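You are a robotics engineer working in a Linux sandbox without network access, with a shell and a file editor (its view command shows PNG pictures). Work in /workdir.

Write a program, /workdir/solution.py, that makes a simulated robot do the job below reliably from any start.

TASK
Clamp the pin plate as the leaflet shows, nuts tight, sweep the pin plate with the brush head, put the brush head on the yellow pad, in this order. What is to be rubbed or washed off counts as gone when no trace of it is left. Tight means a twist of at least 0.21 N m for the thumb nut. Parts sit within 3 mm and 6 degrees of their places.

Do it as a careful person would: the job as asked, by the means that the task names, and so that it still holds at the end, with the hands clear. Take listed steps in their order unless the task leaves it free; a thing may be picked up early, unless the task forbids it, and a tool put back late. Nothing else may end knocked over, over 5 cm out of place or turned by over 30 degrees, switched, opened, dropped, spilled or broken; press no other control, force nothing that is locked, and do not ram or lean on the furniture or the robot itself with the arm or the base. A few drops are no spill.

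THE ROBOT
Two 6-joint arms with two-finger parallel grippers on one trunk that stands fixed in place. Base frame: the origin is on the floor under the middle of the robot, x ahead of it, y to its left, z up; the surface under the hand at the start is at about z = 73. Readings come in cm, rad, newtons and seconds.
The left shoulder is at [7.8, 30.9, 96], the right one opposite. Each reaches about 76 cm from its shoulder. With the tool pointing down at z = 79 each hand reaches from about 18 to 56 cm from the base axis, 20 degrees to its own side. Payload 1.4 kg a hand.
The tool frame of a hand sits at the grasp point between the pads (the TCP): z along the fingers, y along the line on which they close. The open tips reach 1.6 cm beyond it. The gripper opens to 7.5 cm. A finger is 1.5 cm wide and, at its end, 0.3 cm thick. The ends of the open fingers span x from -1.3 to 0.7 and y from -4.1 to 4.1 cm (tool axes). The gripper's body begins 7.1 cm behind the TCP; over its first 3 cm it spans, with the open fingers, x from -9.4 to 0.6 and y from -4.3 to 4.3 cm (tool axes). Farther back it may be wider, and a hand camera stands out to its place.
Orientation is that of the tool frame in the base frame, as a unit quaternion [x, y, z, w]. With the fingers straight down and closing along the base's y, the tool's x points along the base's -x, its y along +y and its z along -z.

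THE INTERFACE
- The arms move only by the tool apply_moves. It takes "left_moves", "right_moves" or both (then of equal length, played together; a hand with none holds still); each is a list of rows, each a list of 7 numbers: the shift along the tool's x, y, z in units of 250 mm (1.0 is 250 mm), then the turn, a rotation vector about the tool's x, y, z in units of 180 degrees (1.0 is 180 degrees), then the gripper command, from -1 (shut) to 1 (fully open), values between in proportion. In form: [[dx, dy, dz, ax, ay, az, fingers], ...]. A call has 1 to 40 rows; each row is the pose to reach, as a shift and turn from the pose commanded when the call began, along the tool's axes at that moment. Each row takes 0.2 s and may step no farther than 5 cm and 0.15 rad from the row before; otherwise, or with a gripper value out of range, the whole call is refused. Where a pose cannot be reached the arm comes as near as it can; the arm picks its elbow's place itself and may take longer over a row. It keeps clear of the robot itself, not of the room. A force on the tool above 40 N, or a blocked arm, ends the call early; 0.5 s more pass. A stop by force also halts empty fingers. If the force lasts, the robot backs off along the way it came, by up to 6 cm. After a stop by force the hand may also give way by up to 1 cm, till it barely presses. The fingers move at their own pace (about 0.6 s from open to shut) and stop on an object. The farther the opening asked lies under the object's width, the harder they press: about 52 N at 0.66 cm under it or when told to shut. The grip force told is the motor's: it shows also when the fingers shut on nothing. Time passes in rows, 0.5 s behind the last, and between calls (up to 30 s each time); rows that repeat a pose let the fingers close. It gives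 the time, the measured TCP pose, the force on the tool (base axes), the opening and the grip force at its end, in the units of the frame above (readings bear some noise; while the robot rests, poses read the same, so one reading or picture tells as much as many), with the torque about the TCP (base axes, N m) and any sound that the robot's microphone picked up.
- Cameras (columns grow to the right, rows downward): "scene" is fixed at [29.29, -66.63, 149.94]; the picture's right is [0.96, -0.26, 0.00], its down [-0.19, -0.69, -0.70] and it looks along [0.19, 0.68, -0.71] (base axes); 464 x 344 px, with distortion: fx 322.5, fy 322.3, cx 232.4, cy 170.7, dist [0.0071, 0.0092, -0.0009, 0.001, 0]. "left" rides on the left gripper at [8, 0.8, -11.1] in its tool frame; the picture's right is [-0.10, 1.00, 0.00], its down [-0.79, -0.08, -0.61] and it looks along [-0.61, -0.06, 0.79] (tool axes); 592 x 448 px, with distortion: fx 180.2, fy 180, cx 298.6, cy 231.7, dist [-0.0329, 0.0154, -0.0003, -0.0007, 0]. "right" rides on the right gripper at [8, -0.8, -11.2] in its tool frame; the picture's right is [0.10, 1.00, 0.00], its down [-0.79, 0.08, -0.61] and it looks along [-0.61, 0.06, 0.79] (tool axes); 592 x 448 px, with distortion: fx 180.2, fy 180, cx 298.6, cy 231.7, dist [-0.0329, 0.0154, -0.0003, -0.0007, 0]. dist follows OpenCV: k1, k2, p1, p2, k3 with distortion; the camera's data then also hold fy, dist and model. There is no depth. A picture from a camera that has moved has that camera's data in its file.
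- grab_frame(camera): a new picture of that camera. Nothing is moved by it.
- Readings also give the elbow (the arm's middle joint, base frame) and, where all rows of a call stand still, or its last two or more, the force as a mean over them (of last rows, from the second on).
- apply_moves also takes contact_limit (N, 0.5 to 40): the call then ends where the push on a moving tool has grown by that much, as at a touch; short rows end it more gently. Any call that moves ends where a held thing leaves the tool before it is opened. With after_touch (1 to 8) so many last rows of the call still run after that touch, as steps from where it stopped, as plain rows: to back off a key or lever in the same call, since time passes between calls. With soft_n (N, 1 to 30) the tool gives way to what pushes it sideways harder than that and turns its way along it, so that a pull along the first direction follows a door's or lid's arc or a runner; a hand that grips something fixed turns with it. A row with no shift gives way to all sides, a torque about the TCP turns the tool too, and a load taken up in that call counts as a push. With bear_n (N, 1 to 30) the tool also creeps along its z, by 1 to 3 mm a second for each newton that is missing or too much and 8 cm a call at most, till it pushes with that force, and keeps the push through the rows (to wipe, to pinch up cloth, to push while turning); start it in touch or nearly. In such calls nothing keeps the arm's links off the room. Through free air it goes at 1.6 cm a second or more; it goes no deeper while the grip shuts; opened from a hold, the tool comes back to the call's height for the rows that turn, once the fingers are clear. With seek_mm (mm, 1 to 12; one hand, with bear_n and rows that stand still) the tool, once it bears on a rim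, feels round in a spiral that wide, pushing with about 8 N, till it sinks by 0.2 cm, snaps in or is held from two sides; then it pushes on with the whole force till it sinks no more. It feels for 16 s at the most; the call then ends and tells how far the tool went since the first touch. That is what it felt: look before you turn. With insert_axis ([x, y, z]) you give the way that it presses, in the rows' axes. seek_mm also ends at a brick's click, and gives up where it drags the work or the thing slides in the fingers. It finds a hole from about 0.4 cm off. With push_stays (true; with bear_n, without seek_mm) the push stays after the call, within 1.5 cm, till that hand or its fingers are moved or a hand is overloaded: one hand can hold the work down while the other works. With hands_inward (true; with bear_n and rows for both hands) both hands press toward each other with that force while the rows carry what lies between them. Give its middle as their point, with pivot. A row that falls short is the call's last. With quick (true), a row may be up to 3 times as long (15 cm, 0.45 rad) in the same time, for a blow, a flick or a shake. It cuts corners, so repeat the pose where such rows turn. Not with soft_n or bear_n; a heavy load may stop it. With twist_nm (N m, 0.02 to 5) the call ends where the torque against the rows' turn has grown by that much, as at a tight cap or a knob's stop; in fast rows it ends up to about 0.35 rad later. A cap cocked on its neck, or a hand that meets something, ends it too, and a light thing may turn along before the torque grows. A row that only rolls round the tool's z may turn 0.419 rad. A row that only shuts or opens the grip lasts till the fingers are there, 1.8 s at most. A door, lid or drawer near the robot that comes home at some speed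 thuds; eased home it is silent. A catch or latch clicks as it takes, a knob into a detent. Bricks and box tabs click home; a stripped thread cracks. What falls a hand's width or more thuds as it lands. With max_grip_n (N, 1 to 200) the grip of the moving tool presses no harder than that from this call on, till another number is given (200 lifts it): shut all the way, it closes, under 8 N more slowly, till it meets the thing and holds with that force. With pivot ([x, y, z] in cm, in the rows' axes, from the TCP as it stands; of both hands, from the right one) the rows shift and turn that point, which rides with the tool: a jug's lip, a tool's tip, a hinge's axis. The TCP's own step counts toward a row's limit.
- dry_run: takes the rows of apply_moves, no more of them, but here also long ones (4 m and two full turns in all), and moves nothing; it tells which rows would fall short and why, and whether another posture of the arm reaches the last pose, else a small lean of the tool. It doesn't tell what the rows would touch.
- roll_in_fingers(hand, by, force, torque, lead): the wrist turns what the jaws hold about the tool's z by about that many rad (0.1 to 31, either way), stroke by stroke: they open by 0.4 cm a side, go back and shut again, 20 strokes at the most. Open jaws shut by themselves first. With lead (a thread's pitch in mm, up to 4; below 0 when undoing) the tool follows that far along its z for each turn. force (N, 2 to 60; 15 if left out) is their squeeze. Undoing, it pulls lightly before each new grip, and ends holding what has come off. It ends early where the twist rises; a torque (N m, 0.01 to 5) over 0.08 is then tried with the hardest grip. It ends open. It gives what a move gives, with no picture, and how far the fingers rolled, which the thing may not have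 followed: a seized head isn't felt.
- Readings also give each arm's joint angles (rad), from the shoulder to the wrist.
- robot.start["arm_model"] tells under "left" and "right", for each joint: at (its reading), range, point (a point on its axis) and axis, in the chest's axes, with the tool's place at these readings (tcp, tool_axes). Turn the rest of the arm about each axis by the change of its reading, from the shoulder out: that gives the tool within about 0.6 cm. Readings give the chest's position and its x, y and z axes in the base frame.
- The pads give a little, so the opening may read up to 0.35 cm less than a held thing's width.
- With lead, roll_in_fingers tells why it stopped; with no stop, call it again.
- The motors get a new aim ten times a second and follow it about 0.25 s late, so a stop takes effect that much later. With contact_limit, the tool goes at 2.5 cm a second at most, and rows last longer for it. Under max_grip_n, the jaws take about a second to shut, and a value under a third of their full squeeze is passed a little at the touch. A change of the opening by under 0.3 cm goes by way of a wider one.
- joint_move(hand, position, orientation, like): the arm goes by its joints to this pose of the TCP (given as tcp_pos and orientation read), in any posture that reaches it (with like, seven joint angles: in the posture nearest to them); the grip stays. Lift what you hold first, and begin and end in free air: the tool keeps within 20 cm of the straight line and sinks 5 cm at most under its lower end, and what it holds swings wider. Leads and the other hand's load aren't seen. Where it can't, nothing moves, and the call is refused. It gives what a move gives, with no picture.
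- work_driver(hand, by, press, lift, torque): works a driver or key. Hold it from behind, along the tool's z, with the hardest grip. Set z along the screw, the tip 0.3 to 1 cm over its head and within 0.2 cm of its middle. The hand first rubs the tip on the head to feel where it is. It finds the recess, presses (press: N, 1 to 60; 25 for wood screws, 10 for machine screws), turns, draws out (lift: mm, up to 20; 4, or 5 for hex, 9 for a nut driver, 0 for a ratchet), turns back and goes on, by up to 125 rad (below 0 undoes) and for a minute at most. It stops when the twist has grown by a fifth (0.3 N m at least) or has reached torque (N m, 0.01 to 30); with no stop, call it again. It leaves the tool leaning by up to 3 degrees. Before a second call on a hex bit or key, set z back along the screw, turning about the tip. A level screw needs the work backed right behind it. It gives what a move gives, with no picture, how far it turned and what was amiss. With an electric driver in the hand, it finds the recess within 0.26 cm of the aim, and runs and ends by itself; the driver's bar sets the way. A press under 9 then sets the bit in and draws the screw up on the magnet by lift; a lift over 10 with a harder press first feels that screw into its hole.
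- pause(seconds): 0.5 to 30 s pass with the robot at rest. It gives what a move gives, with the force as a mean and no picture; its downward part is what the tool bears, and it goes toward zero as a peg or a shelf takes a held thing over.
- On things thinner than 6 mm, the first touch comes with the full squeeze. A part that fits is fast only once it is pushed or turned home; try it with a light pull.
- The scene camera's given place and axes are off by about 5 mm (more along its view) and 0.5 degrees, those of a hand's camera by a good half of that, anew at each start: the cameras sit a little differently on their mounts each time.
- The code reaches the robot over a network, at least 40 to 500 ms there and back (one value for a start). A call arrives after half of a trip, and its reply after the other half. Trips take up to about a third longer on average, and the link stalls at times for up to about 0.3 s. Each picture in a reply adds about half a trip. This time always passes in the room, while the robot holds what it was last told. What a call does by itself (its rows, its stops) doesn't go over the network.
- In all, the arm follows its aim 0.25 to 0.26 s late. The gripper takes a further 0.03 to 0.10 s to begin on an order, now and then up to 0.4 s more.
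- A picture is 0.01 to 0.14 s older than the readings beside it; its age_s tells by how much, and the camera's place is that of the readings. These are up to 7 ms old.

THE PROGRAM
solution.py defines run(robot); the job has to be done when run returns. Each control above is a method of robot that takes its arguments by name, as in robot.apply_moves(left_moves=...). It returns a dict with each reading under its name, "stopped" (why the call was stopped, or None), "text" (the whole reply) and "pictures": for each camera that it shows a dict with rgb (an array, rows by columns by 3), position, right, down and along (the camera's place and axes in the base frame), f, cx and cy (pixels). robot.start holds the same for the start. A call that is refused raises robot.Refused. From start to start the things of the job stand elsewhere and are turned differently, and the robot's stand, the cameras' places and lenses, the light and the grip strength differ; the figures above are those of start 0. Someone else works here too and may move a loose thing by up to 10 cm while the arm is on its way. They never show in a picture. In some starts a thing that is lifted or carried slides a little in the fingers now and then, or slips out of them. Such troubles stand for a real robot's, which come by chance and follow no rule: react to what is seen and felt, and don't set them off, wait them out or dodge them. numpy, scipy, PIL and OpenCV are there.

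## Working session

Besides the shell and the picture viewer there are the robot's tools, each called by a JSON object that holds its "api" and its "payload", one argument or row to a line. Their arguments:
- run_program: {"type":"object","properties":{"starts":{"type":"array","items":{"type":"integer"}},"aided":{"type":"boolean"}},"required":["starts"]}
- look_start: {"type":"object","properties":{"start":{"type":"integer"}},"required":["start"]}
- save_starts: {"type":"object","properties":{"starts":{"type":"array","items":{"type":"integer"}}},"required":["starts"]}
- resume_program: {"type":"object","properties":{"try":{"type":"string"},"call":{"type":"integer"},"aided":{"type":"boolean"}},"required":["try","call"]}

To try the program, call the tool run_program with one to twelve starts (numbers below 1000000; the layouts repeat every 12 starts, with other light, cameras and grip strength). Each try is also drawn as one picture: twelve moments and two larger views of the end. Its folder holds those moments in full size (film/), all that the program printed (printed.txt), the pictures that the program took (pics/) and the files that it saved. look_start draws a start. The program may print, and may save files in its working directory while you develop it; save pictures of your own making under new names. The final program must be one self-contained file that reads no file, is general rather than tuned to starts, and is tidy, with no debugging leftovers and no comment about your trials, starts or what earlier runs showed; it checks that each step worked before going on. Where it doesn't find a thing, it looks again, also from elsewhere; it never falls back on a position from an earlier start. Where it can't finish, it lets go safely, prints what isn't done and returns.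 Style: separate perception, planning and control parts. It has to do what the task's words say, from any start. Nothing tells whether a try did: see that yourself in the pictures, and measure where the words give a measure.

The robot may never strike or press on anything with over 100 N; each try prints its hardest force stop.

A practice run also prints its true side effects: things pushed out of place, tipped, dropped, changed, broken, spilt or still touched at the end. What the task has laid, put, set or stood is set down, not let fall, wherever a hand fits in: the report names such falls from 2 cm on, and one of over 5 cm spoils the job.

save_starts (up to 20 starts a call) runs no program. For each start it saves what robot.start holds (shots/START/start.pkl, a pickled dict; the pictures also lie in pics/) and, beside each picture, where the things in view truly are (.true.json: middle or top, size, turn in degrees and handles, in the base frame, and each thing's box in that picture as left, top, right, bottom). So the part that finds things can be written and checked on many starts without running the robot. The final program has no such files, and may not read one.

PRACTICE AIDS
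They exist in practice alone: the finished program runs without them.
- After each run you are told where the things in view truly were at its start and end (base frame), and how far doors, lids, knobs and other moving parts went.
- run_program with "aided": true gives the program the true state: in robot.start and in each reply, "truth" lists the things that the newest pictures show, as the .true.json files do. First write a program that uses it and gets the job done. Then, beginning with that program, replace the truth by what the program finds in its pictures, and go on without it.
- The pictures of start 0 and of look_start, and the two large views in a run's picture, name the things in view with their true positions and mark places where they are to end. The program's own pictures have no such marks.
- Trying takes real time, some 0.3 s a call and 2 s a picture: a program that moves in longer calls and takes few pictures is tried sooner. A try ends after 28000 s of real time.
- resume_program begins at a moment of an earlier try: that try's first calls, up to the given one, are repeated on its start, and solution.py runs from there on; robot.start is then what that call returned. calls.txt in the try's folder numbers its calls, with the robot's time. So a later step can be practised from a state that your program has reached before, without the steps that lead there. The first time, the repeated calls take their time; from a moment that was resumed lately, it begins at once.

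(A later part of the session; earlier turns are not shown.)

```bash
cd /workdir/dev; cat src/60_plan.py
```

```text
# --------------------------------------------------------------------------------------
# Planning: from where a part lies to where it belongs, and ways through the air.
# --------------------------------------------------------------------------------------

REGRASP_COST = 9.0
HEADROOM = 2.0
SWEEP_REACH = 5.0
ROLL_STEP = 0.13
NUT_LEVEL, THREAD_LENGTH, THREAD_PITCH = 4.65, 0.78, 0.125


@dataclass(eq=False)
class Goal:
    """Where a part belongs. It slides down by depth into the place, and is let go at drop above it.

    then lists the goals that it goes on to. part is the one seen to be there, and felt tells that
    one was felt to go in.
    """
    kind: Kind
    pose: np.ndarray
    depth: float = 0.0
    drop: float = 0.0
    sway: float = 0.0
    then: list = field(default_factory=list)
    part: Part = None
    felt: bool = False

    def takes(self, pose):
        """Whether a part at a pose is in this place."""
        steps = [step_between(self.pose, pose @ symmetry) for symmetry in symmetries(self.kind)]
        return any(length(step[:3]) < 0.25 and length(step[3:5]) < 0.06 and (self.kind.round or abs(step[5]) < 0.06) for step in steps)


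def on_stud(kind, stud, level, drop=0.0):
    pose = shift(*stud, BASE_TOP + level + kind.half[2]) @ turn("z", np.sign(stud[1]) * np.pi / 2)
    if kind is STRAP:
        pose = pose @ shift(-STRAP_STUD_HOLE[0])
    return Goal(kind, pose, STUD_TOP - BASE_TOP - level, drop)


def leaflet_steps():
    """The goals of each step of the leaflet."""
    def pegs(kind, holes):
        return [Goal(kind, seated(kind, hole), STEM) for hole in holes]

    return [pegs(BUTTON, BUTTON_HOLES), pegs(PIN, PIN_HOLES), pegs(STOP, STOP_HOLES), pegs(POST, HEEL_HOLES),
            [on_stud(SLEEVE, stud, 0.0) for stud in STUDS],
            [Goal(PLATE, shift(z=PLATE_TOP - PLATE.half[2]) @ turn("z", np.pi / 2), 1.5)],
            [on_stud(STRAP, stud, 2.95) for stud in STUDS],
            [on_stud(WASHER, stud, 4.15, drop=0.5) for stud in STUDS],
            [on_stud(NUT, stud, NUT_LEVEL + THREAD_LENGTH) for stud in STUDS]]


def pad_goals():
    return [Goal(BRUSH, shift(*PAD.centre, PAD.top + BRUSH.half[2]) @ turn("z", heading)) for heading in np.radians((90, 75, 105, 0))]


def sweeping_goal():
    return Goal(BRUSH, shift(z=PLATE_TOP + BRUSH.half[2]), sway=SWEEP_REACH, then=pad_goals())


@dataclass
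class Move:
    """One pick and place. goal is None where the part is only put down to be taken anew."""
    cost: float
    part: Part
    arm: int
    choice: int
    grip: np.ndarray
    width: float
    run_up: float
    start: np.ndarray
    end: np.ndarray
    target: Site
    goal: Goal = None


@dataclass
class Shove:
    """Tool poses along which the shut fingers turn a part where it lies, and where it will end."""
    cost: float
    part: Part
    arm: int
    tools: np.ndarray
    end: np.ndarray


def cheapest_chain(source, stops, targets):
    """The cheapest sites from a source to a target, by way of two stops at most, with their cost."""
    def links(these, those):
        costs = np.array([site.costs.ravel() for site in those])
        usable = [np.isfinite(site.costs.ravel()) for site in these]
        return np.array([(site.costs.ravel()[use] + costs[:, use]).min(1, initial=np.inf) for site, use in zip(these, usable)])

    direct = links([source], targets)[0]
    best = (direct.min(), [source, targets[direct.argmin()]])
    if stops:
        there, onward = links([source], stops)[0] + REGRASP_COST, links(stops, targets)
        ends, onward = onward.argmin(1), onward.min(1)
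        k = (there + onward).argmin()
        best = min(best, (there[k] + onward[k], [source, stops[k], targets[ends[k]]]), key=first)
        if best[0] > there.min() + REGRASP_COST + onward.min():
            near, far = np.flatnonzero(np.isfinite(there)), np.flatnonzero(np.isfinite(onward))
            totals = there[near, None] + links([stops[j] for j in far], [stops[i] for i in near]).T + onward[far]
            i, j = np.unravel_index(totals.argmin(), totals.shape)
            chain = [source, stops[near[i]], stops[far[j]], targets[ends[far[j]]]]
            best = min(best, (totals[i, j] + REGRASP_COST, chain), key=first)
    return best


def first_move(part, source, stops, targets):
    """The first move of the cheapest chain whose grips are all clear of what stands around."""
    while targets:
        cost, chain = cheapest_chain(source, stops, targets)
        if not np.isfinite(cost):
            break
        settled = True
        for start, end in zip(chain, chain[1:]):
            order = np.argsort((start.costs + end.costs).min(0))
            if not (start.checked & end.checked)[order[0]]:
                settled = False
                start.check(order[:120])
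                end.check(order[:120])
        if settled:
            target = chain[1]
            arm, grip = np.unravel_index((source.costs + target.costs).argmin(), source.costs.shape)
            return Move(cost, part, arm, grip, source.grips[grip], source.widths[grip], source.run_up,
                        source.best_pose(arm, grip), target.best_pose(arm, grip), target)
    return None


def lying_at(pose, kind):
    """The pose brought down onto the floor."""
    return shift(z=-FLOOR.gap(pose, kind.rim)) @ pose


def free_poses(kind, turned_part, obstacles, level, room):
    """Poses of a turned part on a level surface with room around it, spread out from the table's front edge on."""
    rim = place(turned_part, kind.rim)
    footprint = rim * (1, 1, 0) + room * unit(rim * (1, 1, 0))
    spots = corners(np.arange(-15.0, 11, 1.5), np.arange(-39.0, 40, 1.5), [level - rim[:, 2].min()])
    for share in np.arange(1, 0, -0.8 / length(footprint).max()):
        under = spots[:, None] + share * footprint
        spots = spots[(obstacles.at(under).min(1) > level - 0.05) & (obstacles.widened(0.5).at(under).max(1) < level + 0.05)]
    poses = []
    while len(spots) and len(poses) < 10:
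        poses.append(shift(*spots[0]) @ turned_part)
        spots = spots[length(spots - spots[0]) > 8.5]
    return poses


def stopping_sites(kind, obstacles, models):
    """Places where a part can be put down in order to take it in another way."""
    holes = POST_RACK_HOLES if kind is POST else RACK_HOLES if kind in SOCKETS else []
    sites = [Site(kind, seated(kind, hole), STEM, obstacles, models, price=1.0)
             for hole in holes if obstacles.widened(1.5).at(hole) < RACK_TOP + 0.05]
    rests = [] if kind in SOCKETS else [np.eye(4)]
    rests += [] if kind in (PLATE, STRAP, WASHER) else [resting_turns(kind)[1]]
    for rest in rests:
        upright = rest[2, 2] > 0.5
        for heading in turn("z", np.arange(1 if upright and kind.round else 12) * np.pi / 6):
            poses = free_poses(kind, heading @ rest, obstacles, MAT_TOP, 0.7 if upright else 1.0)
            if kind in (BUTTON, PIN):
                poses += free_poses(kind, heading @ rest, obstacles, BASE_TOP, 1.0)[:3]
            sites += [Site(kind, pose, 0.0, obstacles, models, price=0.0 if upright else 1.0) for pose in poses]
    return sites


def resting_depth(kind, pose):
    """How far a part has to be drawn up to come free of a hole or a stud."""
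    if length(pose[:2, 3] - STUDS).min() < 1:
        return max(STUD_TOP - pose[2, 3] + kind.half[2], 0.0)
    return float(np.clip(-FLOOR.gap(pose, kind.rim), 0, STEM))


class Planner:
    """Finds the next thing to do toward getting a part to a goal."""

    def __init__(self, scene, models):
        self.scene, self.models = scene, models

    def next_action(self, parts, goals):
        def cheapest(plan):
            return min(filter(None, map(plan, parts)), key=lambda action: action.cost, default=None)

        move = cheapest(lambda part: self.move(part, goals, regrasp=False))
        if move and move.cost < REGRASP_COST + 3:
            return move
        return cheapest(lambda part: self.move(part, goals)) or cheapest(self.clearing) or cheapest(self.shove)

    def source(self, part, obstacles):
        """The site at which a part lies. One that leans and can be taken in no other way is taken from aslant."""
        kind, depth = part.kind, resting_depth(part.kind, part.pose)
        site = Site(kind, part.pose, depth, obstacles, self.models)
        if length(step_between(levelled(kind, part.pose), part.pose)[3:]) > 0.2 and not first_move(part, site, [], [site]):
            return Site(kind, part.pose, depth, obstacles, self.models, price=1.0, run_up=2 * kind.half[1] + 0.5)
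        return site

    def target(self, goal, obstacles):
        """The site of a goal. Grips with which the part cannot go on from there cost more."""
        site = Site(goal.kind, shift(z=goal.drop) @ goal.pose, goal.depth - goal.drop, obstacles, self.models, sway=goal.sway)
        if goal.then:
            site.charge(np.min([self.target(later, obstacles).costs for later in goal.then], 0, initial=REGRASP_COST))
        return site

    def move(self, part, goals, regrasp=True, source=None):
        obstacles = self.scene.relief(part)
        targets = {self.target(goal, obstacles): goal for goal in goals}
        stops = stopping_sites(part.kind, obstacles, self.models) if regrasp else []
        move = first_move(part, source or self.source(part, obstacles), stops, list(targets))
        if move:
            move.goal = targets.get(move.target)
        return move

    def onward(self, move, goals):
        """The next move for a part that is still held at the end of a move."""
        return self.move(move.part, goals, source=move.target.only(move.arm, move.choice))

    def unloading(self, model, part, hold):
        """Poses on free places of the mat at which a held part can be let go, the best first."""
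        kind, obstacles = part.kind, self.scene.relief(part)
        turns = turn("z", np.arange(12) * np.pi / 6) @ shift(*-part.pose[:3, 3]) @ part.pose
        poses = np.reshape([pose for turned_part in turns
                            for pose in free_poses(kind, turned_part, obstacles, MAT_TOP, 2.5 if kind.round else 0.7)], (-1, 4, 4))
        tools = poses @ inverse(hold)
        costs = (reach_costs(model, tools, 3.0) + crowding_costs(shift(z=0.7) @ tools, obstacles, kind.width, kind.width + JAW_PLAY)
                 + 0.03 * length(poses[:, :3, 3] - part.pose[:3, 3]))
        return poses[np.argsort(costs)[:np.isfinite(costs).sum()]]

    def holding_cost(self, part, obstacles):
        source = self.source(part, obstacles)
        move = first_move(part, source, [], [source])
        return move.cost / 2 if move else np.inf

    def clearing(self, part):
        """A move that takes away a loose part which keeps the hand from this one."""
        if np.isfinite(self.holding_cost(part, self.scene.relief(part))):
            return None
        for other in sorted(self.scene.loose(), key=lambda other: length(other.pose[:3, 3] - part.pose[:3, 3]))[1:6]:
            if np.isfinite(self.holding_cost(part, self.scene.relief(part, other))):
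                obstacles = self.scene.relief(other)
                sites = [site for site in stopping_sites(other.kind, obstacles, self.models)
                         if length(site.pose[:3, 3] - part.pose[:3, 3]) > 20]
                move = first_move(other, self.source(other, obstacles), [], sites)
                if move:
                    return move
        return None

    def shove(self, part):
        """A push near one end of a part that turns it to where the hand can take it."""
        kind, obstacles = part.kind, self.scene.relief(part)
        axis = 2 if kind.round else 0
        along = unit(part.pose[:3, axis] * (1, 1, 0))
        if abs(part.pose[2, axis]) > 0.7 or np.isfinite(self.holding_cost(part, obstacles)):
            return None
        shoves = []
        for end, side, angle in itertools.product((-1, 1), (-1, 1), np.radians((25, 40, 55, 70, 85, 100))):
            push = side * np.cross(UP, along)
            pivot = shift(*(part.pose[:3, 3] - 0.45 * end * kind.half[axis] * along))
            swings = pivot @ turn("z", end * side * np.linspace(0, angle, 12)) @ inverse(pivot)
            swept = place(swings @ part.pose, kind.rim)
            if (obstacles.at(swept) > np.maximum(swept[..., 2] + 0.3, obstacles.at(swept[0]).max() + 0.1)).any():
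                continue
            final = swings[-1] @ part.pose
            if kind.reversible and not kind.round:
                final = lying_at(shift(*final[:3, 3]) @ turn("z", np.arctan2(final[1, 0], final[0, 0])), kind)
            holding = self.holding_cost(Part(kind, final), obstacles)
            touch = part.pose[:3, 3] + end * (kind.half[axis] - 0.9) * along - (kind.half[1] + 0.4) * push
            tips = np.vstack([touch - np.outer([1.0, 0.5], push), place(swings, touch)])
            tips[:, 2] = obstacles.widened(0.75).at(tips) + 0.3
            for arm, model in enumerate(self.models if np.isfinite(holding) else []):
                cost, tools = fingertip_way(model, tips, obstacles, self.scene.relief())
                shoves += [Shove(cost + 2 * holding + angle, part, arm, tools, final)] * bool(np.isfinite(cost))
        return min(shoves, key=lambda shove: shove.cost, default=None)


def fingertip_way(model, tips, obstacles, at_start):
    """The cheapest tool poses that lead the tips of the shut fingers through points, with their cost."""
    outward = tips[0] - model.shoulder()
    swing, lean, roll = np.radians(corners((-40, -20, 0, 20, 40), (0, 15, 25, 35, 45), (-90, -60, -30, 0, 30, 60, 90))).T
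    turns = tool_turn(np.arctan2(outward[1], outward[0]) + swing, lean) @ turn("z", roll)
    fingertips = place(turns, np.vstack(finger_pieces(0.0)[::2]))
    lowest = place(turns, (0, 0, FINGERTIP)) * (1, 1, 0) + fingertips[..., 2].min(1)[:, None] * UP
    tools = shift(*(tips - lowest[:, None]).transpose(2, 0, 1)) @ turns[:, None]
    costs = reach_costs(model, tools.reshape(-1, 4, 4), 2.0).reshape(tools.shape[:2]).max(1) + 2 * lean + 0.3 * np.abs(roll)
    costs[at_start.gap(tools[:, 0], np.vstack(hand_points(0.0))) < 0.1] = np.inf
    for k in np.flatnonzero(np.isfinite(costs)):
        costs[k] += crowding_costs(tools[k, ::2], obstacles, 0.0, 0.0).max()
    return costs.min(), tools[costs.argmin()]


def turned_about(centre, angles):
    """The motions that turn clockwise about the vertical through a point."""
    return shift(*centre) @ turn("z", -np.asarray(angles)) @ shift(*-centre)


def turning_stroke(model, centre):
    """The longest row of tool poses within easy reach that turn a nut. The tool leans no more than it must."""
    strokes = []
    for lean in np.radians((0, 5, 10, 15)):
        start = shift(*centre + 0.25 * UP) @ tool_turn(0, lean) @ shift(*-PINCH)
        tools = turned_about(centre, np.arange(0, 4 * np.pi, ROLL_STEP)) @ start
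        joints = model.joints_at(shift(z=1.0) @ tools)
        stops = np.flatnonzero(np.r_[True, (slack_of(joints) < LEAST_SLACK) | (joints[:, 2] < 0.7), True])
        longest = np.diff(stops).argmax()
        strokes.append((np.diff(stops).max() - 50 * lean, tools[stops[longest]:stops[longest + 1] - 1]))
    return max(strokes, key=first)[1]


def route(model, start, end, points, obstacles):
    """Joint angles along a way that leaves and enters two tool poses upright and keeps above the obstacles."""
    def column(pose, height):
        return model.joints_near(shift(z=np.linspace(0, height, int(height / 0.5) + 2)) @ pose)

    ends = model.joints_near(np.array([start, end]))
    count = int(np.abs(ends[1] - ends[0]).max() / 0.02) + 3
    direct = model.frames(np.linspace(*ends, count))[6]
    inward = unit((model.shoulder() - direct[:, :3, 3]) * (1, 1, 0)) * np.sin(np.linspace(0, np.pi, count))[:, None]
    apart = np.maximum(np.abs(np.arange(count) - np.arange(count)[:, None]) - 5, 0)
    ways = []
    for pull in (0, 4, 8, 14, 20):
        lift = np.zeros(count)
        for _ in range(5):
            joints = model.joints_near(shift(*(pull * inward + lift[:, None] * UP).T) @ direct)
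            lack = HEADROOM - obstacles.widened(1.5).gap(model.frames(joints)[6], points)
            if lack.max() < 0.3:
                break
            lift = np.clip((lift + np.maximum(lack, 0) - 0.3 * apart).max(1), 0, 20)
        ways.append((lift.max() + 0.6 * pull + 10 * max(lack.max() - 0.3, 0), lack.max(), lift, joints))
        if ways[-1][0] < 0.6 * pull + 6:
            break
    _, lack, lift, joints = min(ways, key=first)
    if lack > HEADROOM - 0.5:
        return None
    return [column(direct[0], lift[0]), joints, column(direct[-1], lift[-1])[::-1]]
```

```bash
cd /workdir/dev; cat src/70_arm.py src/62_watch.py
```

```text
# --------------------------------------------------------------------------------------
# Control: one arm, moved in bench coordinates.
# --------------------------------------------------------------------------------------

GRIP_FORCE = 50
FRICTION_LAG = np.array([0.15, 0.15, 0.2, 0.01, 0.01, 0.01])


class Setback(Exception):
    """A step did not go as planned."""


def thinned(poses, stride, swing):
    """As few of a dense row of poses as keep the steps between them within limits."""
    kept = [poses[0]]
    for pose, following in zip(poses, poses[1:]):
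        step = step_between(kept[-1], following)
        if length(step[:3]) > stride or length(step[3:]) > swing:
            kept.append(pose)
    return kept[1:] + [poses[-1]]


def nearest_on(way, pose):
    """The pose on a way through poses that is most like the given one."""
    poses = [way[0]] + [step for pair in zip(way, way[1:]) for step in straight_path(*pair, 0.05, 0.01)]
    return min(poses, key=lambda step: length(step_between(step, pose) * (1, 1, 1, 5, 5, 5)))


class Arm:
    """Moves a hand to true places on the bench, and takes pictures with its camera.

    command is what the motors would read if the hand came to rest under the last order.
    held is the part in the fingers, and hold its pose in the tool frame. idle_twists are
    the twists that the wrist has shown while it turned a free nut.
    """

    def __init__(self, robot, side, bench):
        self.robot, self.side = robot, side
        self.model = ArmModel(side, bench)
        self.take(robot.start)
        self.command, self.grip = self.reading, 1.0
        self.held, self.hold = None, None
        self.parked, self.idle_twists = False, [0.05]

    def take(self, reply):
        side = self.side
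        self.reply = reply
        self.reading = make_pose(reply[side + "_tcp_pos"], Rotation.from_quat(reply[side + "_orientation"]).as_matrix())
        self.opening = reply[side + "_opening"]

    @property
    def tool(self):
        return self.model.tool(self.reading)

    @property
    def held_pose(self):
        return self.tool @ self.hold

    @property
    def twist(self):
        """The torque (N m) against a clockwise turn about the vertical."""
        return self.reply[self.side + "_moment"][2]

    @property
    def empty(self):
        """Whether the shut fingers have nothing between them."""
        return self.opening < 0.15

    def sight(self):
        """The direction in which the hand's camera sees the held part, within the plane of the pads."""
        return self.tool[:3, :3] @ unit((self.hold - self.model.mount())[:3, 3] * (1, 0, 1))

    def holding_at(self, pose):
        """The tool pose that puts the held part at a pose."""
        return pose @ inverse(self.hold)

    def carry(self, part, hold=None):
        self.held, self.hold = part, hold
        self.model.load = part.kind.mass if part else 0.0

    def points(self, opening=None):
        """Points on the hand and on what it holds, in the tool frame."""
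        hand = hand_points(round(self.opening if opening is None else opening, 1))
        return np.vstack(hand + ([place(self.hold, self.held.kind.rim)] if self.held else []))

    def send(self, readings, **options):
        """Plays rows given as readings to reach. Tells whether all of them ran."""
        for start in range(0, len(readings), 40):
            way = np.array([self.command, *readings[start:start + 40]])
            steps = inverse(self.command) @ way[1:]
            rows = np.c_[steps[:, :3, 3] / 25, vector_of(steps) / np.pi, np.full(len(steps), self.grip)]
            try:
                self.take(self.robot.apply_moves(**{self.side + "_moves": rows.tolist()}, **options))
            except self.robot.Refused as refusal:
                raise Setback(f"a move was refused: {refusal}") from refusal
            if self.reply["stopped"]:
                self.command = nearest_on(way, self.reading)
                self.drop_lag()
                return False
            self.command = way[-1]
            if "out of reach" in self.reply["text"]:
                shortfall = length(step_between(self.command, self.reading) * (1, 1, 1, 10, 10, 10))
                note("!short %.1f" % shortfall, [l[-90:] for l in self.reply["text"].split("\n") if "out of reach" in l])  #D
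                self.drop_lag()
                if shortfall > 1.5:
                    return False
        return True

    def drop_lag(self):
        """Takes into the next moves as much of the hand's lag as the joints' friction cannot explain."""
        lag = step_between(self.command, self.reading)
        self.command = nudged(self.command, lag - np.clip(lag, -FRICTION_LAG, FRICTION_LAG))

    def rows_through(self, readings, stride, swing=0.14):
        rows = [self.command]
        for reading in readings:
            rows += straight_path(rows[-1], reading, stride, swing)
        return rows[1:]

    def move(self, *tools, stride=1.0, **options):
        """Goes along straight lines through true tool poses."""
        return self.send(self.rows_through(self.model.reading_for(np.array(tools)), stride), **options)

    def travel(self, end, obstacles, opening=None):
        """Goes to a tool pose by a way that keeps clear of the obstacles."""
        points = self.points() if opening is None else np.vstack([self.points(), self.points(opening)])
        legs = route(self.model, self.tool, end, points, obstacles)
        if legs is None:
            raise Setback(f"the {self.side} hand has no free way")
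        self.follow(legs, opening)

    def follow(self, legs, opening=None):
        """Goes along the legs of a route."""
        if opening is not None:
            self.grip = 2 * opening / FULL_OPENING - 1
        readings = []
        for joints, stride in zip(legs, (2.0, 3.5, 2.0)):
            readings += thinned(joint_frames(self.side, joints)[6], stride, 0.13)
        self.parked = False
        if not self.send(self.rows_through(readings + readings[-1:], 4.0)):
            raise Setback(f"the {self.side} hand was stopped on its way")
        self.drop_lag()

    def settle(self, tool, point, tolerance, away=UP, **options):
        """Comes to a tool pose from one side till a point of the tool frame is on its mark. Tells whether it got there."""
        for _ in range(4):
            before, there = self.model.reading_for(np.array([shift(*away) @ tool, tool]))
            if not self.send(self.rows_through([before], 1.2) + straight_path(before, there, 0.35, 1.0), **options):
                return False
            miss = place(self.tool, point) - place(tool, point)
            note("   settle", miss=miss * 10)  #D
            self.command = shift(*0.7 * (self.reading - self.command)[:3, 3]) @ self.command
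            if length(miss * (1, 1, 0.6)) < tolerance:
                break
        return length(miss) < 0.5

    def wait(self):
        self.take(self.robot.pause(seconds=0.8))

    def shut(self, force=GRIP_FORCE):
        self.grip = -1.0
        self.send([self.command], max_grip_n=force)

    def open(self, opening):
        self.grip = 2 * min(opening / FULL_OPENING, 1) - 1
        self.send([self.command] * 2)

    def pieces(self):
        """The hand as convex pieces on the bench."""
        return [place(self.tool, piece) for piece in hand_pieces(self.opening)]

    def register(self, picture, parts=(), other_hand=()):
        """The view of a picture taken at the present reading."""
        view = View(picture)
        if self.model.calibrations < 5 and not self.held:
            self.model.calibrate(view, self.opening)
        view.pose = self.model.mount()
        view.covered = view.mask(finger_pieces(self.opening, FINGER_OUTLINE) + finger_pieces(self.opening)[1::2] + HAND_BODY[:2], 1)
        clutter = STUD_SOLIDS + [piece for part in parts for piece in part.solid] + list(other_hand)
        view.placed = self.model.register(view, self.reading, clutter)
        view.tool = view.pose @ inverse(self.model.mount())
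        view.covered |= view.mask(other_hand, 1)
        view.backdrop = [part for part in parts if part.fitted]
        keep(self, view, picture, other_hand)  #D
        return view

    def look(self, parts=(), other_hand=()):
        """A view from the hand's camera. One in which the bench is not recognised is taken again."""
        for _ in range(3):
            view = self.register(self.robot.grab_frame(camera=self.side)["pictures"][self.side], parts, other_hand)
            if view.placed:
                break
        return view


def first_bench_pose(start):
    views = [View(start["pictures"]["scene"])]
    for side in SIDES:
        view = View(start["pictures"][side], CAMERA_MOUNT[side])
        view.covered = view.mask(hand_pieces(start[side + "_opening"])[:6], 6)
        view.pose = View(start["pictures"][side]).pose
        views.append(view)
    return locate_bench(views)


# --------------------------------------------------------------------------------------
# Planning: where the free hand can watch the working one from.
# --------------------------------------------------------------------------------------

# Balls that cover an arm: shares of the way along its links, and places in the tool frame with radii.
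LINK_BALLS = np.array([np.interp(np.arange(0, 3.01, 0.25), range(4), corner) for corner in np.eye(4)]).T
HAND_BALLS = np.array([(-4.4, 0, -15, 4.8), (8, 0, -12, 4), (3, 0, -12.5, 2.8), (-0.5, 2.2, 0, 2.6), (-0.5, -2.2, 0, 2.6),
                       *[(x, y, -8, 4) for x in (-7, -2) for y in (-2.5, 2.5)], (-2.5, 2.5, -4, 3.8), (-2.5, -2.5, -4, 3.8)])
BALL_RADII = np.r_[np.full(len(LINK_BALLS), 5.5), HAND_BALLS[:, 3]]
ARM_ROOM = 4.5


def arm_balls(model, joints):
    frames = model.frames(joints)
    links = LINK_BALLS @ np.stack([frame[..., :3, 3] for frame in frames[1:5]], -2)
    return np.concatenate([links, place(frames[6], HAND_BALLS[:, :3])], -2)


def arm_gaps(model, joints, balls):
    """How far an arm stays from the other one's balls, at each set of joint angles."""
    return (length(arm_balls(model, joints)[:, :, None] - balls) - BALL_RADII[:, None] - BALL_RADII).min((1, 2))


def watching_poses(model, lens, spot, blind, obstacles):
    """Tool poses from which a camera sees a spot from the side, with how well it sees along the blind direction."""
    distance, bearing, height, swing, lean = corners((17, 21, 25, 30), np.radians(np.arange(0, 360, 15)), (3, 6, 10, 14),
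                                                     np.radians((-40, -20, 0, 20, 40)), np.radians((10, 25, 40, 55))).T
    eyes = spot + np.c_[distance * np.cos(bearing), distance * np.sin(bearing), height]
    turns = tool_turn(bearing + np.pi + swing, lean)
    tools = shift(*(eyes - place(turns, model.mount()[:3, 3])).T) @ turns
    tools = tools[slack_of(model.joints_at(tools, rounds=0)) > 0.15]
    tools = tools[obstacles.widened(1.5).gap(tools, np.vstack(hand_points(FULL_OPENING))[::5]) > HEADROOM]
    local = place(inverse(tools @ model.mount()), np.array([spot, spot + blind]))
    pixels, moved = np.moveaxis(local[..., :2] / local[..., 2:] * lens.focal + lens.centre, 1, 0)
    inside = ((pixels > 45) & (pixels < lens.size - 45)).all(1)
    free = lens.sample(cv2.dilate(lens.covered, np.ones((41, 41), np.uint8)), pixels, cv2.INTER_NEAREST) == 0
    return tools[inside & free], length(moved - pixels)[inside & free]


def watching_way(model, start, lens, part, hand, blind, balls, obstacles):
    """A way for the free hand to where it best sees a held part past the hand's pieces, or None."""
    tools, sharpness = watching_poses(model, lens, part.pose[:3, 3], blind, obstacles)
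    roomy = arm_gaps(model, model.joints_at(tools, rounds=0), balls) > ARM_ROOM + 0.5
    view, ranked = copy.copy(lens), []
    for tool in tools[roomy][np.argsort(-sharpness[roomy])[:600:3]]:
        view.pose = tool @ model.mount()
        points, normals = silhouette(view, part.solid, 1.0)
        seen = view.shows(points, lens.covered | view.mask(hand, 1))
        ranked.append((np.sum((view.gradients(points[seen], normals[seen]) @ blind) ** 2), tool))
    for _, tool in sorted(ranked, key=first, reverse=True)[:12]:
        legs = route(model, start, tool, np.vstack(hand_points(FULL_OPENING)), obstacles)
        if legs and arm_gaps(model, np.vstack(legs), balls).min() > ARM_ROOM:
            return legs
    return None
```

```bash
cd /workdir/dev; cat src/80_job.py
```

```text
# --------------------------------------------------------------------------------------
# Control: looking, picking and placing with two hands.
# --------------------------------------------------------------------------------------

# Places of the left hand for looking over the bench, as x, y, z, heading and lean in degrees.
SURVEY = [(-12, 30, 19, 0, 5), (-10, 43, 18, 25, 5), (-2, 28, 18, 70, 10), (-3, 38, 18, 10, 30),
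          (-2, 18, 18, -20, 35), (2, 12, 18, -80, 20), (-14, 14, 20, -70, 5)]
PARKING = (-17, 44, 22, 20, 0)
# How far a held part may lie from where it is seen: along the camera's line of sight, and along the jaws.
UNSEEN_SLIDES = [(0, 0), (0, 0), (0, 0.15), (0, -0.15), *[(sign * along, 0) for along in (0.14, 0.3, 0.5, 0.75) for sign in (1, -1)]]


def stance(side, x, y, z, heading, lean):
    """A tool pose given for the left hand, mirrored for the right one."""
    sign = 1 if side == "left" else -1
    return shift(x, sign * y, z) @ tool_turn(np.radians(sign * heading), np.radians(lean))


def clear_above(tool, points, obstacles):
    """The tool pose raised till the points are well above the obstacles."""
    return shift(z=max(1.2 - obstacles.widened(1.0).gap(tool, points), 0.0)) @ tool


class Hands:
    """Both arms, and what they know of the bench."""

    def __init__(self, robot):
        bench = first_bench_pose(robot.start)
        self.arms = [Arm(robot, side, bench) for side in SIDES]
        self.scene = Scene()
        self.planner = Planner(self.scene, [arm.model for arm in self.arms])
        self.first_views = [arm.register(robot.start["pictures"][arm.side]) for arm in self.arms]
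        self.lenses = dict(zip(self.arms, self.first_views))
        self.surveys, self.searched = 0, False

    def other(self, arm):
        return self.arms[1 - self.arms.index(arm)]

    def look(self, arm):
        for holder in self.arms:
            if holder.held:
                holder.held.pose = holder.held_pose
        return arm.look(self.scene.parts, [] if self.other(arm).parked else self.other(arm).pieces())

    def travel(self, arm, tool, opening=None):
        """Brings a hand to a tool pose, after the other one has made room."""
        self.park(self.other(arm))
        arm.travel(tool, self.scene.relief(arm.held), opening)

    def park(self, arm):
        if not arm.parked:
            arm.travel(stance(arm.side, *PARKING), self.scene.relief(arm.held))
            arm.parked = True

    def withdraw(self, arm):
        """Draws the hand straight up."""
        tool = arm.tool
        tools = straight_path(tool, clear_above(tool, arm.points(), self.scene.relief(arm.held)), 1.0, 1.0)
        joints = arm.model.joints_near(np.array(tools + tools[-1:]))
        arm.send(arm.rows_through(joint_frames(arm.side, joints)[6], 1.5))
        arm.drop_lag()

    def side_views(self, arm):
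        """A view of a held part from the free hand, if it finds a place for one. It goes back the way it came."""
        watcher, part = self.other(arm), Part(arm.held.kind, arm.held_pose)
        balls = arm_balls(arm.model, arm.model.joints_at(arm.tool))
        legs = watching_way(watcher.model, watcher.tool, self.lenses[watcher], part, arm.pieces(), arm.sight(), balls, self.scene.relief())
        if not legs:
            return []
        watcher.follow(legs, FULL_OPENING)
        view = self.look(watcher)
        watcher.follow([leg[::-1] for leg in legs[::-1]])
        watcher.parked = True
        return [view] if view.placed else []

    def check_hold(self, arm, thoroughly=False):
        """Looks how the held part lies in the fingers; from the side too, if asked or if it has slid."""
        self.check_grip(arm)
        kind, views = arm.held.kind, [self.look(arm)]
        hold = fit_in_hand(kind, arm.hold, views)
        if thoroughly or length((hold - arm.hold)[:3, 3]) > 0.15:
            hold = fit_in_hand(kind, arm.hold, views + self.side_views(arm))
        arm.hold = hold

    def survey(self):
        """Looks over the whole bench for the parts that are missing, from other places each time."""
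        views, self.first_views = self.first_views, []
        offset = self.surveys % 3 * np.array([-2.0, 3.0, 0.0, 12.0, 0.0]) * (-1) ** (self.surveys * np.array([0, 1, 0, 1, 0]))
        for arm in self.arms[::-1]:
            for place_of_hand in SURVEY:
                self.travel(arm, stance(arm.side, *(place_of_hand + offset)), FULL_OPENING)
                views.append(self.look(arm))
        views = [view for view in views if view.placed]
        self.scene.furnishings = self.scene.furnishings or find_furnishings(views)
        self.scene.search(views)
        self.surveys, self.searched = self.surveys + 1, True
        for p in self.scene.loose(): note("found", p.kind.name, f"{p.merit:.2f}", pose=p.pose, kind=p.kind, quiet=p.merit > .85)  #D
        note("!surveyed", {k.name: n for k, n in self.scene.missing().items()})  #D

    def look_around(self, arm, spot):
        """Views of a spot from several sides."""
        views = []
        outward = spot - arm.model.shoulder()
        for swing in np.radians((-50, 0, 50)):
            heading = np.arctan2(outward[1], outward[0]) + swing
            tools = np.array([shift(*spot[:2], 13) @ turn("z", heading) @ shift(-back) @ tool_turn(0, lean)
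                              for back in (6, 10, 14, 18, 22) for lean in (0.1, 0.35, 0.6)])
            tools = tools[slack_of(arm.model.joints_at(tools)) > 0.2]
            if len(tools):
                self.travel(arm, clear_above(tools[0], arm.points(FULL_OPENING), self.scene.relief().widened(1.5)), FULL_OPENING)
                views.append(self.look(arm))
        return [view for view in views if view.placed]

    def seek(self, arm, parts, views=None):
        """Forgets where parts were, and looks for them nearby."""
        spot = parts[0].pose[:3, 3]
        views = views or self.look_around(arm, spot)
        self.scene.forget(parts)
        self.scene.search(views, spot)
        self.searched = False
        for part, found in itertools.product(parts, self.scene.loose()):
            if found.kind is part.kind and length(found.pose[:3, 3] - part.pose[:3, 3]) < 0.4:
                found.confirmed = True
        note("!sought", [p.kind.name for p in parts], spot.round(1), {k.name: n for k, n in self.scene.missing().items()})  #D
        for p in self.scene.loose():  #D
            if p.kind in [q.kind for q in parts]: note("found", p.kind.name, f"{p.merit:.2f}", p.confirmed, pose=p.pose, kind=p.kind)  #D

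    def pick(self, arm, move):
        """Takes a part, after a look from above and another from between the open fingers, and lifts it."""
        part, opening = move.part, move.width + JAW_PLAY
        grip = inverse(part.pose) @ move.start @ move.grip
        away = -(part.pose @ grip)[:3, 2] if move.run_up else UP

        def above(tool):
            return clear_above(shift(*move.run_up * away) @ tool, arm.points(opening), self.scene.relief())

        def give_up(reason):
            arm.open(opening)
            arm.move(shift(*move.run_up * away) @ arm.tool)
            self.withdraw(arm)
            self.seek(arm, [part])
            raise Setback(reason)

        planned = part.pose @ grip
        self.travel(arm, above(planned), opening)
        views = [self.look(arm)]
        gone = self.scene.vanished(views[0], part.pose[:3, 3])
        if not (self.scene.refit(part, views) or part.confirmed or part in gone):
            gone.insert(0, part)
        if gone:
            self.seek(arm, gone)
            raise Setback("something has moved")
        tool = part.pose @ grip
        change = step_between(planned, tool)
        if length(change[:3]) > 0.4 or length(change[3:]) > 0.15:
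            raise Setback(f"the {part.kind.name} lies otherwise than it seemed")

        arm.settle(shift(z=-0.7) @ above(tool), PINCH, 0.2)
        if move.run_up:
            arm.settle(shift(*move.run_up * away) @ tool, PINCH, 0.2, contact_limit=10)
        arm.settle(tool, PINCH, 0.18, away, contact_limit=10)
        views.append(self.look(arm))
        if not (self.scene.refit(part, views) or part.confirmed):
            give_up(f"the {part.kind.name} is not between the fingers")
        tool = part.pose @ grip
        note("at grasp", step=step_between(tool, arm.tool))  #D
        if length(place(tool, PINCH) - place(arm.tool, PINCH)) > 0.22:
            arm.settle(tool, PINCH, 0.18, away, contact_limit=10)
            note("corrected", step=step_between(tool, arm.tool))  #D

        hold = inverse(move.grip)
        slide = step_between(hold, inverse(arm.tool) @ tool @ hold)
        if length(slide[:3]) > 0.6:
            give_up(f"the fingers do not get around the {part.kind.name}")
        arm.shut()
        note("shut", arm.opening, move.width)  #D
        if abs(arm.opening + 0.1 - move.width) > 0.45:
            give_up(f"the fingers did not shut on the {part.kind.name}")
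        arm.carry(part, nudged(hold, slide * (1, 0, 1, 0, 1, 0)))
        part.confirmed = False
        arm.move(shift(z=resting_depth(part.kind, part.pose) + 1.5) @ arm.tool, stride=0.8)

    def check_grip(self, arm):
        """Ends the present action if the part is no longer between the fingers."""
        if arm.empty:
            part = arm.held
            part.pose = arm.held_pose
            arm.carry(None)
            self.withdraw(arm)
            self.seek(arm, [part])
            raise Setback(f"the {part.kind.name} slipped out of the fingers")

    def carry_over(self, arm, pose):
        """Carries the held part to just above a pose."""
        self.check_grip(arm)
        self.travel(arm, clear_above(arm.holding_at(pose), arm.points(), self.scene.relief(arm.held)))
        self.check_grip(arm)

    def bring_down(self, arm, pose, depth):
        """Lowers the held part toward a pose till it bears. Returns how far above the pose it stays."""
        def left():
            return arm.held_pose[2, 3] - pose[2, 3]

        rim = depth + np.arange(0.25, -0.35, -0.08) if depth else []
        heights = np.r_[rim, np.arange(depth - 0.6, 0.3, -0.4), np.arange(0.2, -0.6, -0.1)]
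        arm.send(arm.rows_through(arm.model.reading_for(arm.holding_at(shift(z=heights) @ pose)), 1.0), contact_limit=5)
        note("lowered", f"left {left():.2f}", bool(arm.reply["stopped"]), arm.reply[arm.side + "_force"], step=step_between(pose, arm.held_pose))  #D
        for _ in range(3):
            before = left()
            if not 0.25 < before < depth - 0.4:
                break
            heights = np.arange(before, -0.5, -0.15)
            rocking = turn("z", np.arange(len(heights)) * 1.2) @ turn("x", 0.02) @ turn("z", np.arange(len(heights)) * -1.2)
            middle = shift(*pose[:3, 3])
            poses = shift(z=heights) @ middle @ rocking @ inverse(middle) @ pose
            arm.send(arm.rows_through(arm.model.reading_for(arm.holding_at(poses)), 1.0), contact_limit=14)
            note("rocked", f"left {left():.2f}", bool(arm.reply["stopped"]), arm.reply[arm.side + "_force"], step=step_between(pose, arm.held_pose))  #D
            if left() > before - 0.1:
                break
        return left()

    def lower(self, arm, pose, depth):
        """Tries till the held part has gone into its place. The height of each touch guides the next try."""
        kind = arm.held.kind
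        enough = np.clip(depth - 0.7, 0.4, 1.5 if kind.round else 0.4) if depth else 0.7
        slides, rise = list(np.array(UNSEEN_SLIDES) @ (arm.sight(), arm.tool[:3, 1])), 0.0
        for attempt in range(10):
            self.check_hold(arm, thoroughly=attempt in (1, 6))
            slide = slides.pop(np.argmin([abs(slide[2] - rise) / 0.12 + length(slide) / 0.3 for slide in slides]))
            aim = shift(*-slide) @ pose
            tip = place(arm.hold @ inverse(pose), pose[:3, 3] - kind.half[2] * UP)
            if not arm.settle(arm.holding_at(shift(z=depth + 0.35) @ aim), tip, 0.09 if depth else 0.25):
                break
            left = self.bring_down(arm, aim, depth)
            self.check_grip(arm)
            if left < enough:
                return
            rise = depth - left + slide[2] - 0.05 if abs(depth - left) < 0.6 else 0.0
            arm.move(arm.holding_at(shift(z=max(left, depth) + 1.3) @ aim), stride=0.8)
        raise Setback(f"the {kind.name} does not go into its place")

    def let_go(self, arm, pose):
        """Opens the fingers from a part that now rests at a pose, and draws them away."""
        arm.open(arm.opening + 0.1 + JAW_PLAY)
        arm.held.pose = pose
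        arm.carry(None)
        self.withdraw(arm)

    def put(self, arm, move):
        part, site, goal = move.part, move.target, move.goal
        self.carry_over(arm, shift(z=site.depth + 0.3) @ move.end)
        self.lower(arm, move.end, site.depth)
        self.let_go(arm, goal.pose if goal else site.pose)
        views = [self.look(arm)]
        if not goal:
            if not self.scene.refit(part, views):
                self.seek(arm, [part])
            return
        goal.felt = True
        if not self.scene.shown(part, views):
            views = self.look_around(arm, part.pose[:3, 3])
            if not self.scene.shown(part, views):
                self.seek(arm, [part], views)
                raise Setback(f"the {part.kind.name} is not in its place")
        part.fitted, goal.part = True, part

    def set_down(self, arm):
        """Empties a hand onto a free place of the mat, or else onto what is below it."""
        arm.wait()
        self.check_grip(arm)
        self.withdraw(arm)
        part = arm.held
        part.pose = arm.held_pose
        for pose in self.planner.unloading(arm.model, part, arm.hold)[:1]:
            self.carry_over(arm, pose)
        drop = self.scene.relief(part).gap(arm.held_pose, part.kind.rim) + 0.8
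        arm.move(shift(z=-drop) @ arm.tool, stride=0.3, contact_limit=5)
        note("!set down", part.kind.name, pose=arm.held_pose, kind=part.kind)  #D
        self.let_go(arm, arm.held_pose)
        self.seek(arm, [part])

    def shove(self, arm, shove):
        part, before = shove.part, shove.part.pose
        self.travel(arm, clear_above(shove.tools[0], arm.points(0.0), self.scene.relief()), 0.0)
        if self.scene.refit(part, [self.look(arm)]) or part.confirmed:
            tools = shift(*(part.pose - before)[:2, 3]) @ shove.tools
            arm.settle(shift(z=1.5) @ tools[0], PINCH, 0.12)
            arm.move(*tools, stride=0.4, contact_limit=10)
            note("!shoved", arm.reply["stopped"], step=step_between(tools[-1], arm.tool))  #D
            part.pose = shove.end
            self.withdraw(arm)
        self.seek(arm, [part])


# --------------------------------------------------------------------------------------
# Control: turning the nuts, and sweeping.
# --------------------------------------------------------------------------------------

NUT_OPENING = 4.8
TIGHT_TWIST = 0.29
SWEEP_PRESS = 0.6


def draw_tight(arm, start, centre):
    """Turns a gripped nut on in small steps. Tells whether it has taken the full twist beyond the idle one."""
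    twists, idle = [], np.median(arm.idle_twists)
    for angle in np.arange(0.05, 1.8, 0.05):
        arm.move(turned_about(centre, angle) @ start)
        twists.append(arm.twist - idle)
        twist = np.median(twists[-3:])
        if len(twists) > 2 and twist > TIGHT_TWIST:
            note("!tight", np.round(twists, 2), f"idle {idle:.2f}")  #D
            return True
        if angle > 0.5 and twist < 0.08:
            break
    note("!not tight", np.round(twists, 2), f"idle {idle:.2f}")  #D
    return False


def tighten(hands, nut):
    """Runs a nut down its thread stroke by stroke, and draws it tight."""
    seat = on_stud(NUT, nut.pose[:2, 3], NUT_LEVEL)
    arm, stroke = max(((arm, turning_stroke(arm.model, seat.pose[:3, 3])) for arm in hands.arms), key=lambda way: len(way[1]))
    stroke = shift(z=-THREAD_PITCH * ROLL_STEP * np.arange(len(stroke)) / (2 * np.pi)) @ stroke
    hands.travel(arm, shift(z=3) @ stroke[0], NUT_OPENING)
    seated = np.allclose(nut.pose, seat.pose)
    note("== TIGHTEN", arm.side, len(stroke))  #D
    for _ in range(4 + int(1.5 * THREAD_LENGTH / np.ptp(stroke[:, 2, 3]))):
        height = height_on_stud(seat, hands.look(arm))
        note("!h%.2f" % height, pose=shift(z=height) @ seat.pose, kind=NUT)  #D
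        tools = shift(z=0.0 if seated else height) @ stroke
        arm.settle(tools[0], PINCH, 0.25)
        arm.shut(GRIP_FORCE if seated else 18)
        gripped, tight = abs(arm.opening - NUT.width) < 0.5, False
        if gripped and seated:
            seated = tight = draw_tight(arm, tools[0], seat.pose[:3, 3])
        elif gripped:
            free = arm.move(*tools, twist_nm=0.12)
            note("turned", free, arm.twist, arm.opening)  #D
            if free and height > 0.15:
                arm.idle_twists.append(arm.twist)
            seated = not free or height == 0
        arm.open(NUT_OPENING)
        if tight or not gripped:
            break
        done = np.argmin([length(step_between(tool, arm.tool)[3:]) for tool in tools])
        arm.move(*(shift(z=np.linspace(0, 1, done + 1)) @ tools[done::-1]))
        arm.drop_lag()
    hands.withdraw(arm)
    if not tight or height > 0.35:
        raise Setback("a thumb nut does not come tight")
    nut.pose = seat.pose


def sweep(hands, arm, pose):
    """Brushes the plate from end to end, round by round, till the dust is gone and its look no longer changes."""
    def over(y, z):
        return arm.holding_at(shift(y=y, z=z) @ pose)

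    def inspect():
        hands.carry_over(arm, shift(y=10 if arm.side == "left" else -10, z=6) @ pose)
        view = hands.look(arm)
        view.covered |= view.mask(arm.held.solid, 6)
        return plate_shades(view)

    lags = {-1: np.zeros(3), 1: np.zeros(3)}
    shades = [inspect()]
    for _ in range(7):
        hands.carry_over(arm, pose)
        hands.check_hold(arm)
        arm.settle(over(0, 0.8), PINCH, 0.25)
        arm.move(over(0, -SWEEP_PRESS), stride=0.2)
        for end in (-1, 1, -1, 1, -1, 1, -1):
            aim = shift(y=end * SWEEP_REACH, z=-SWEEP_PRESS) @ pose
            if not arm.move(arm.holding_at(shift(*-lags[end]) @ aim)):
                raise Setback("the brush head was stopped")
            note("   pass", arm.held_pose[:3, 3], arm.reply[arm.side + "_force"])  #D
            lags[end] = np.clip(lags[end] + 0.7 * (arm.held_pose - aim)[:3, 3] * (1, 1, 0), -1.5, 1.5)
        hands.look(arm); note("   brush", pose=arm.held_pose, kind=BRUSH)  #D
        arm.move(over(0, 3))
        arm.drop_lag()
        shades.append(inspect())
        note("!dust %.2f change %.2f" % (unevenness(shades[-1]), unevenness(shades[-2] - shades[-1])))  #D
        if len(shades) > 3 and unevenness(shades[-2] - shades[-1]) < 0.08 and unevenness(shades[-1]) < 0.3:
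            return
    raise Setback("the dust does not come off the pin plate")


# --------------------------------------------------------------------------------------
# Control: the job, step by step.
# --------------------------------------------------------------------------------------

class Job:
    def __init__(self, robot):
        self.hands = Hands(robot)
        self.scene, self.planner = self.hands.scene, self.hands.planner
        self.leaflet, self.pad, self.swept = leaflet_steps(), pad_goals(), False

    def steps(self):
        """What is to be done, in order, each with a try at it that tells whether it is done."""
        fitting = [(f"fit the {goals[0].kind.name}" + "s" * (len(goals) > 1), functools.partial(self.fit, goals))
                   for goals in self.leaflet]
        return fitting + [("tighten the thumb nuts", self.tighten_nuts), ("sweep the pin plate", self.sweep_plate),
                          ("put the brush head on the pad", functools.partial(self.fit, self.pad)),
                          ("take the hands away", self.stand_clear)]

    def persist(self, attempt, tries=20):
        """Repeats a try, each time with empty hands, till it tells that it is done. Tells whether it did."""
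        for _ in range(tries):
            try:
                for arm in self.hands.arms:
                    if arm.held:
                        self.hands.set_down(arm)
                checkpoint(self)  #D
                if attempt():
                    return True
            except Setback as setback:
                print(f"Setback: {setback}.")
                note("SETBACK", setback)  #D
        return False

    def take_stock(self, goals):
        """Looks for the parts that are missing, and counts those as fitted that turn out to be in their places."""
        kind, scene = goals[0].kind, self.scene
        if scene.missing() and not (self.hands.searched and any(part.kind is kind for part in scene.loose())):
            self.hands.survey()
        for goal in goals:
            if goal.felt and not goal.part and kind in scene.missing():
                part, arm = Part(kind, goal.pose), self.hands.arms[int(goal.pose[1, 3] < 0)]
                part.merit = 0  #D
                scene.parts += [part] * scene.shown(part, self.hands.look_around(arm, goal.pose[:3, 3]), faintly=True)
            for part in scene.loose():
                if part.kind is kind and not goal.part and not goal.sway and goal.takes(part.pose):
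                    note("!claimed", kind.name, pose=part.pose, kind=kind)  #D
                    part.fitted, goal.part = True, part

    def fetch(self, goals):
        """Does the next thing toward some goals. Returns the move if a hand now holds a part for one of them."""
        kind = goals[0].kind
        parts = [part for part in self.scene.loose() if part.kind is kind]
        action = self.planner.next_action(parts, goals)
        describe(action)  #D
        if action is None:
            self.scene.forget(parts)
            raise Setback(f"no {kind.name} was found that a hand can take")
        arm = self.hands.arms[action.arm]
        if isinstance(action, Shove):
            return self.hands.shove(arm, action)
        self.hands.pick(arm, action)
        return action if action.goal else self.hands.put(arm, action)

    def fit(self, goals):
        """Works toward having every part of a kind at one of the goals. Tells whether all are."""
        if not self.scene.complete(goals[0].kind):
            self.take_stock(goals)
        if not self.scene.complete(goals[0].kind):
            move = self.fetch([goal for goal in goals if not goal.part])
            if move:
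                self.hands.put(self.hands.arms[move.arm], move)
        return self.scene.complete(goals[0].kind)

    def tighten_nuts(self):
        first_nut, second_nut = (goal.part for goal in self.leaflet[-1])
        for nut in (first_nut, second_nut, first_nut):
            tighten(self.hands, nut)
        return True

    def sweep_plate(self):
        """Sweeps the plate, and takes the brush head on toward the pad while it is in the hand."""
        if not self.swept:
            self.take_stock([sweeping_goal()])
            move = self.fetch([sweeping_goal()])
            if move:
                arm = self.hands.arms[move.arm]
                sweep(self.hands, arm, move.end)
                self.swept = True
                move = self.planner.onward(move, self.pad)
                describe(move)  #D
                if move:
                    self.hands.put(arm, move)
        return self.swept

    def stand_clear(self):
        for arm in self.hands.arms:
            self.hands.park(arm)
        return True


def run(robot):
    job = Job(robot)
    steps = job.steps()
    while steps and job.persist(steps[0][1]):
        steps.pop(0)
    if steps:
        job.persist(job.stand_clear, tries=4)
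        print("Not done: " + "; ".join(name for name, _ in steps[:-1] or steps) + ".")
    else:
        print("Done: the plate is clamped and swept, and the brush head is on the pad.")
```

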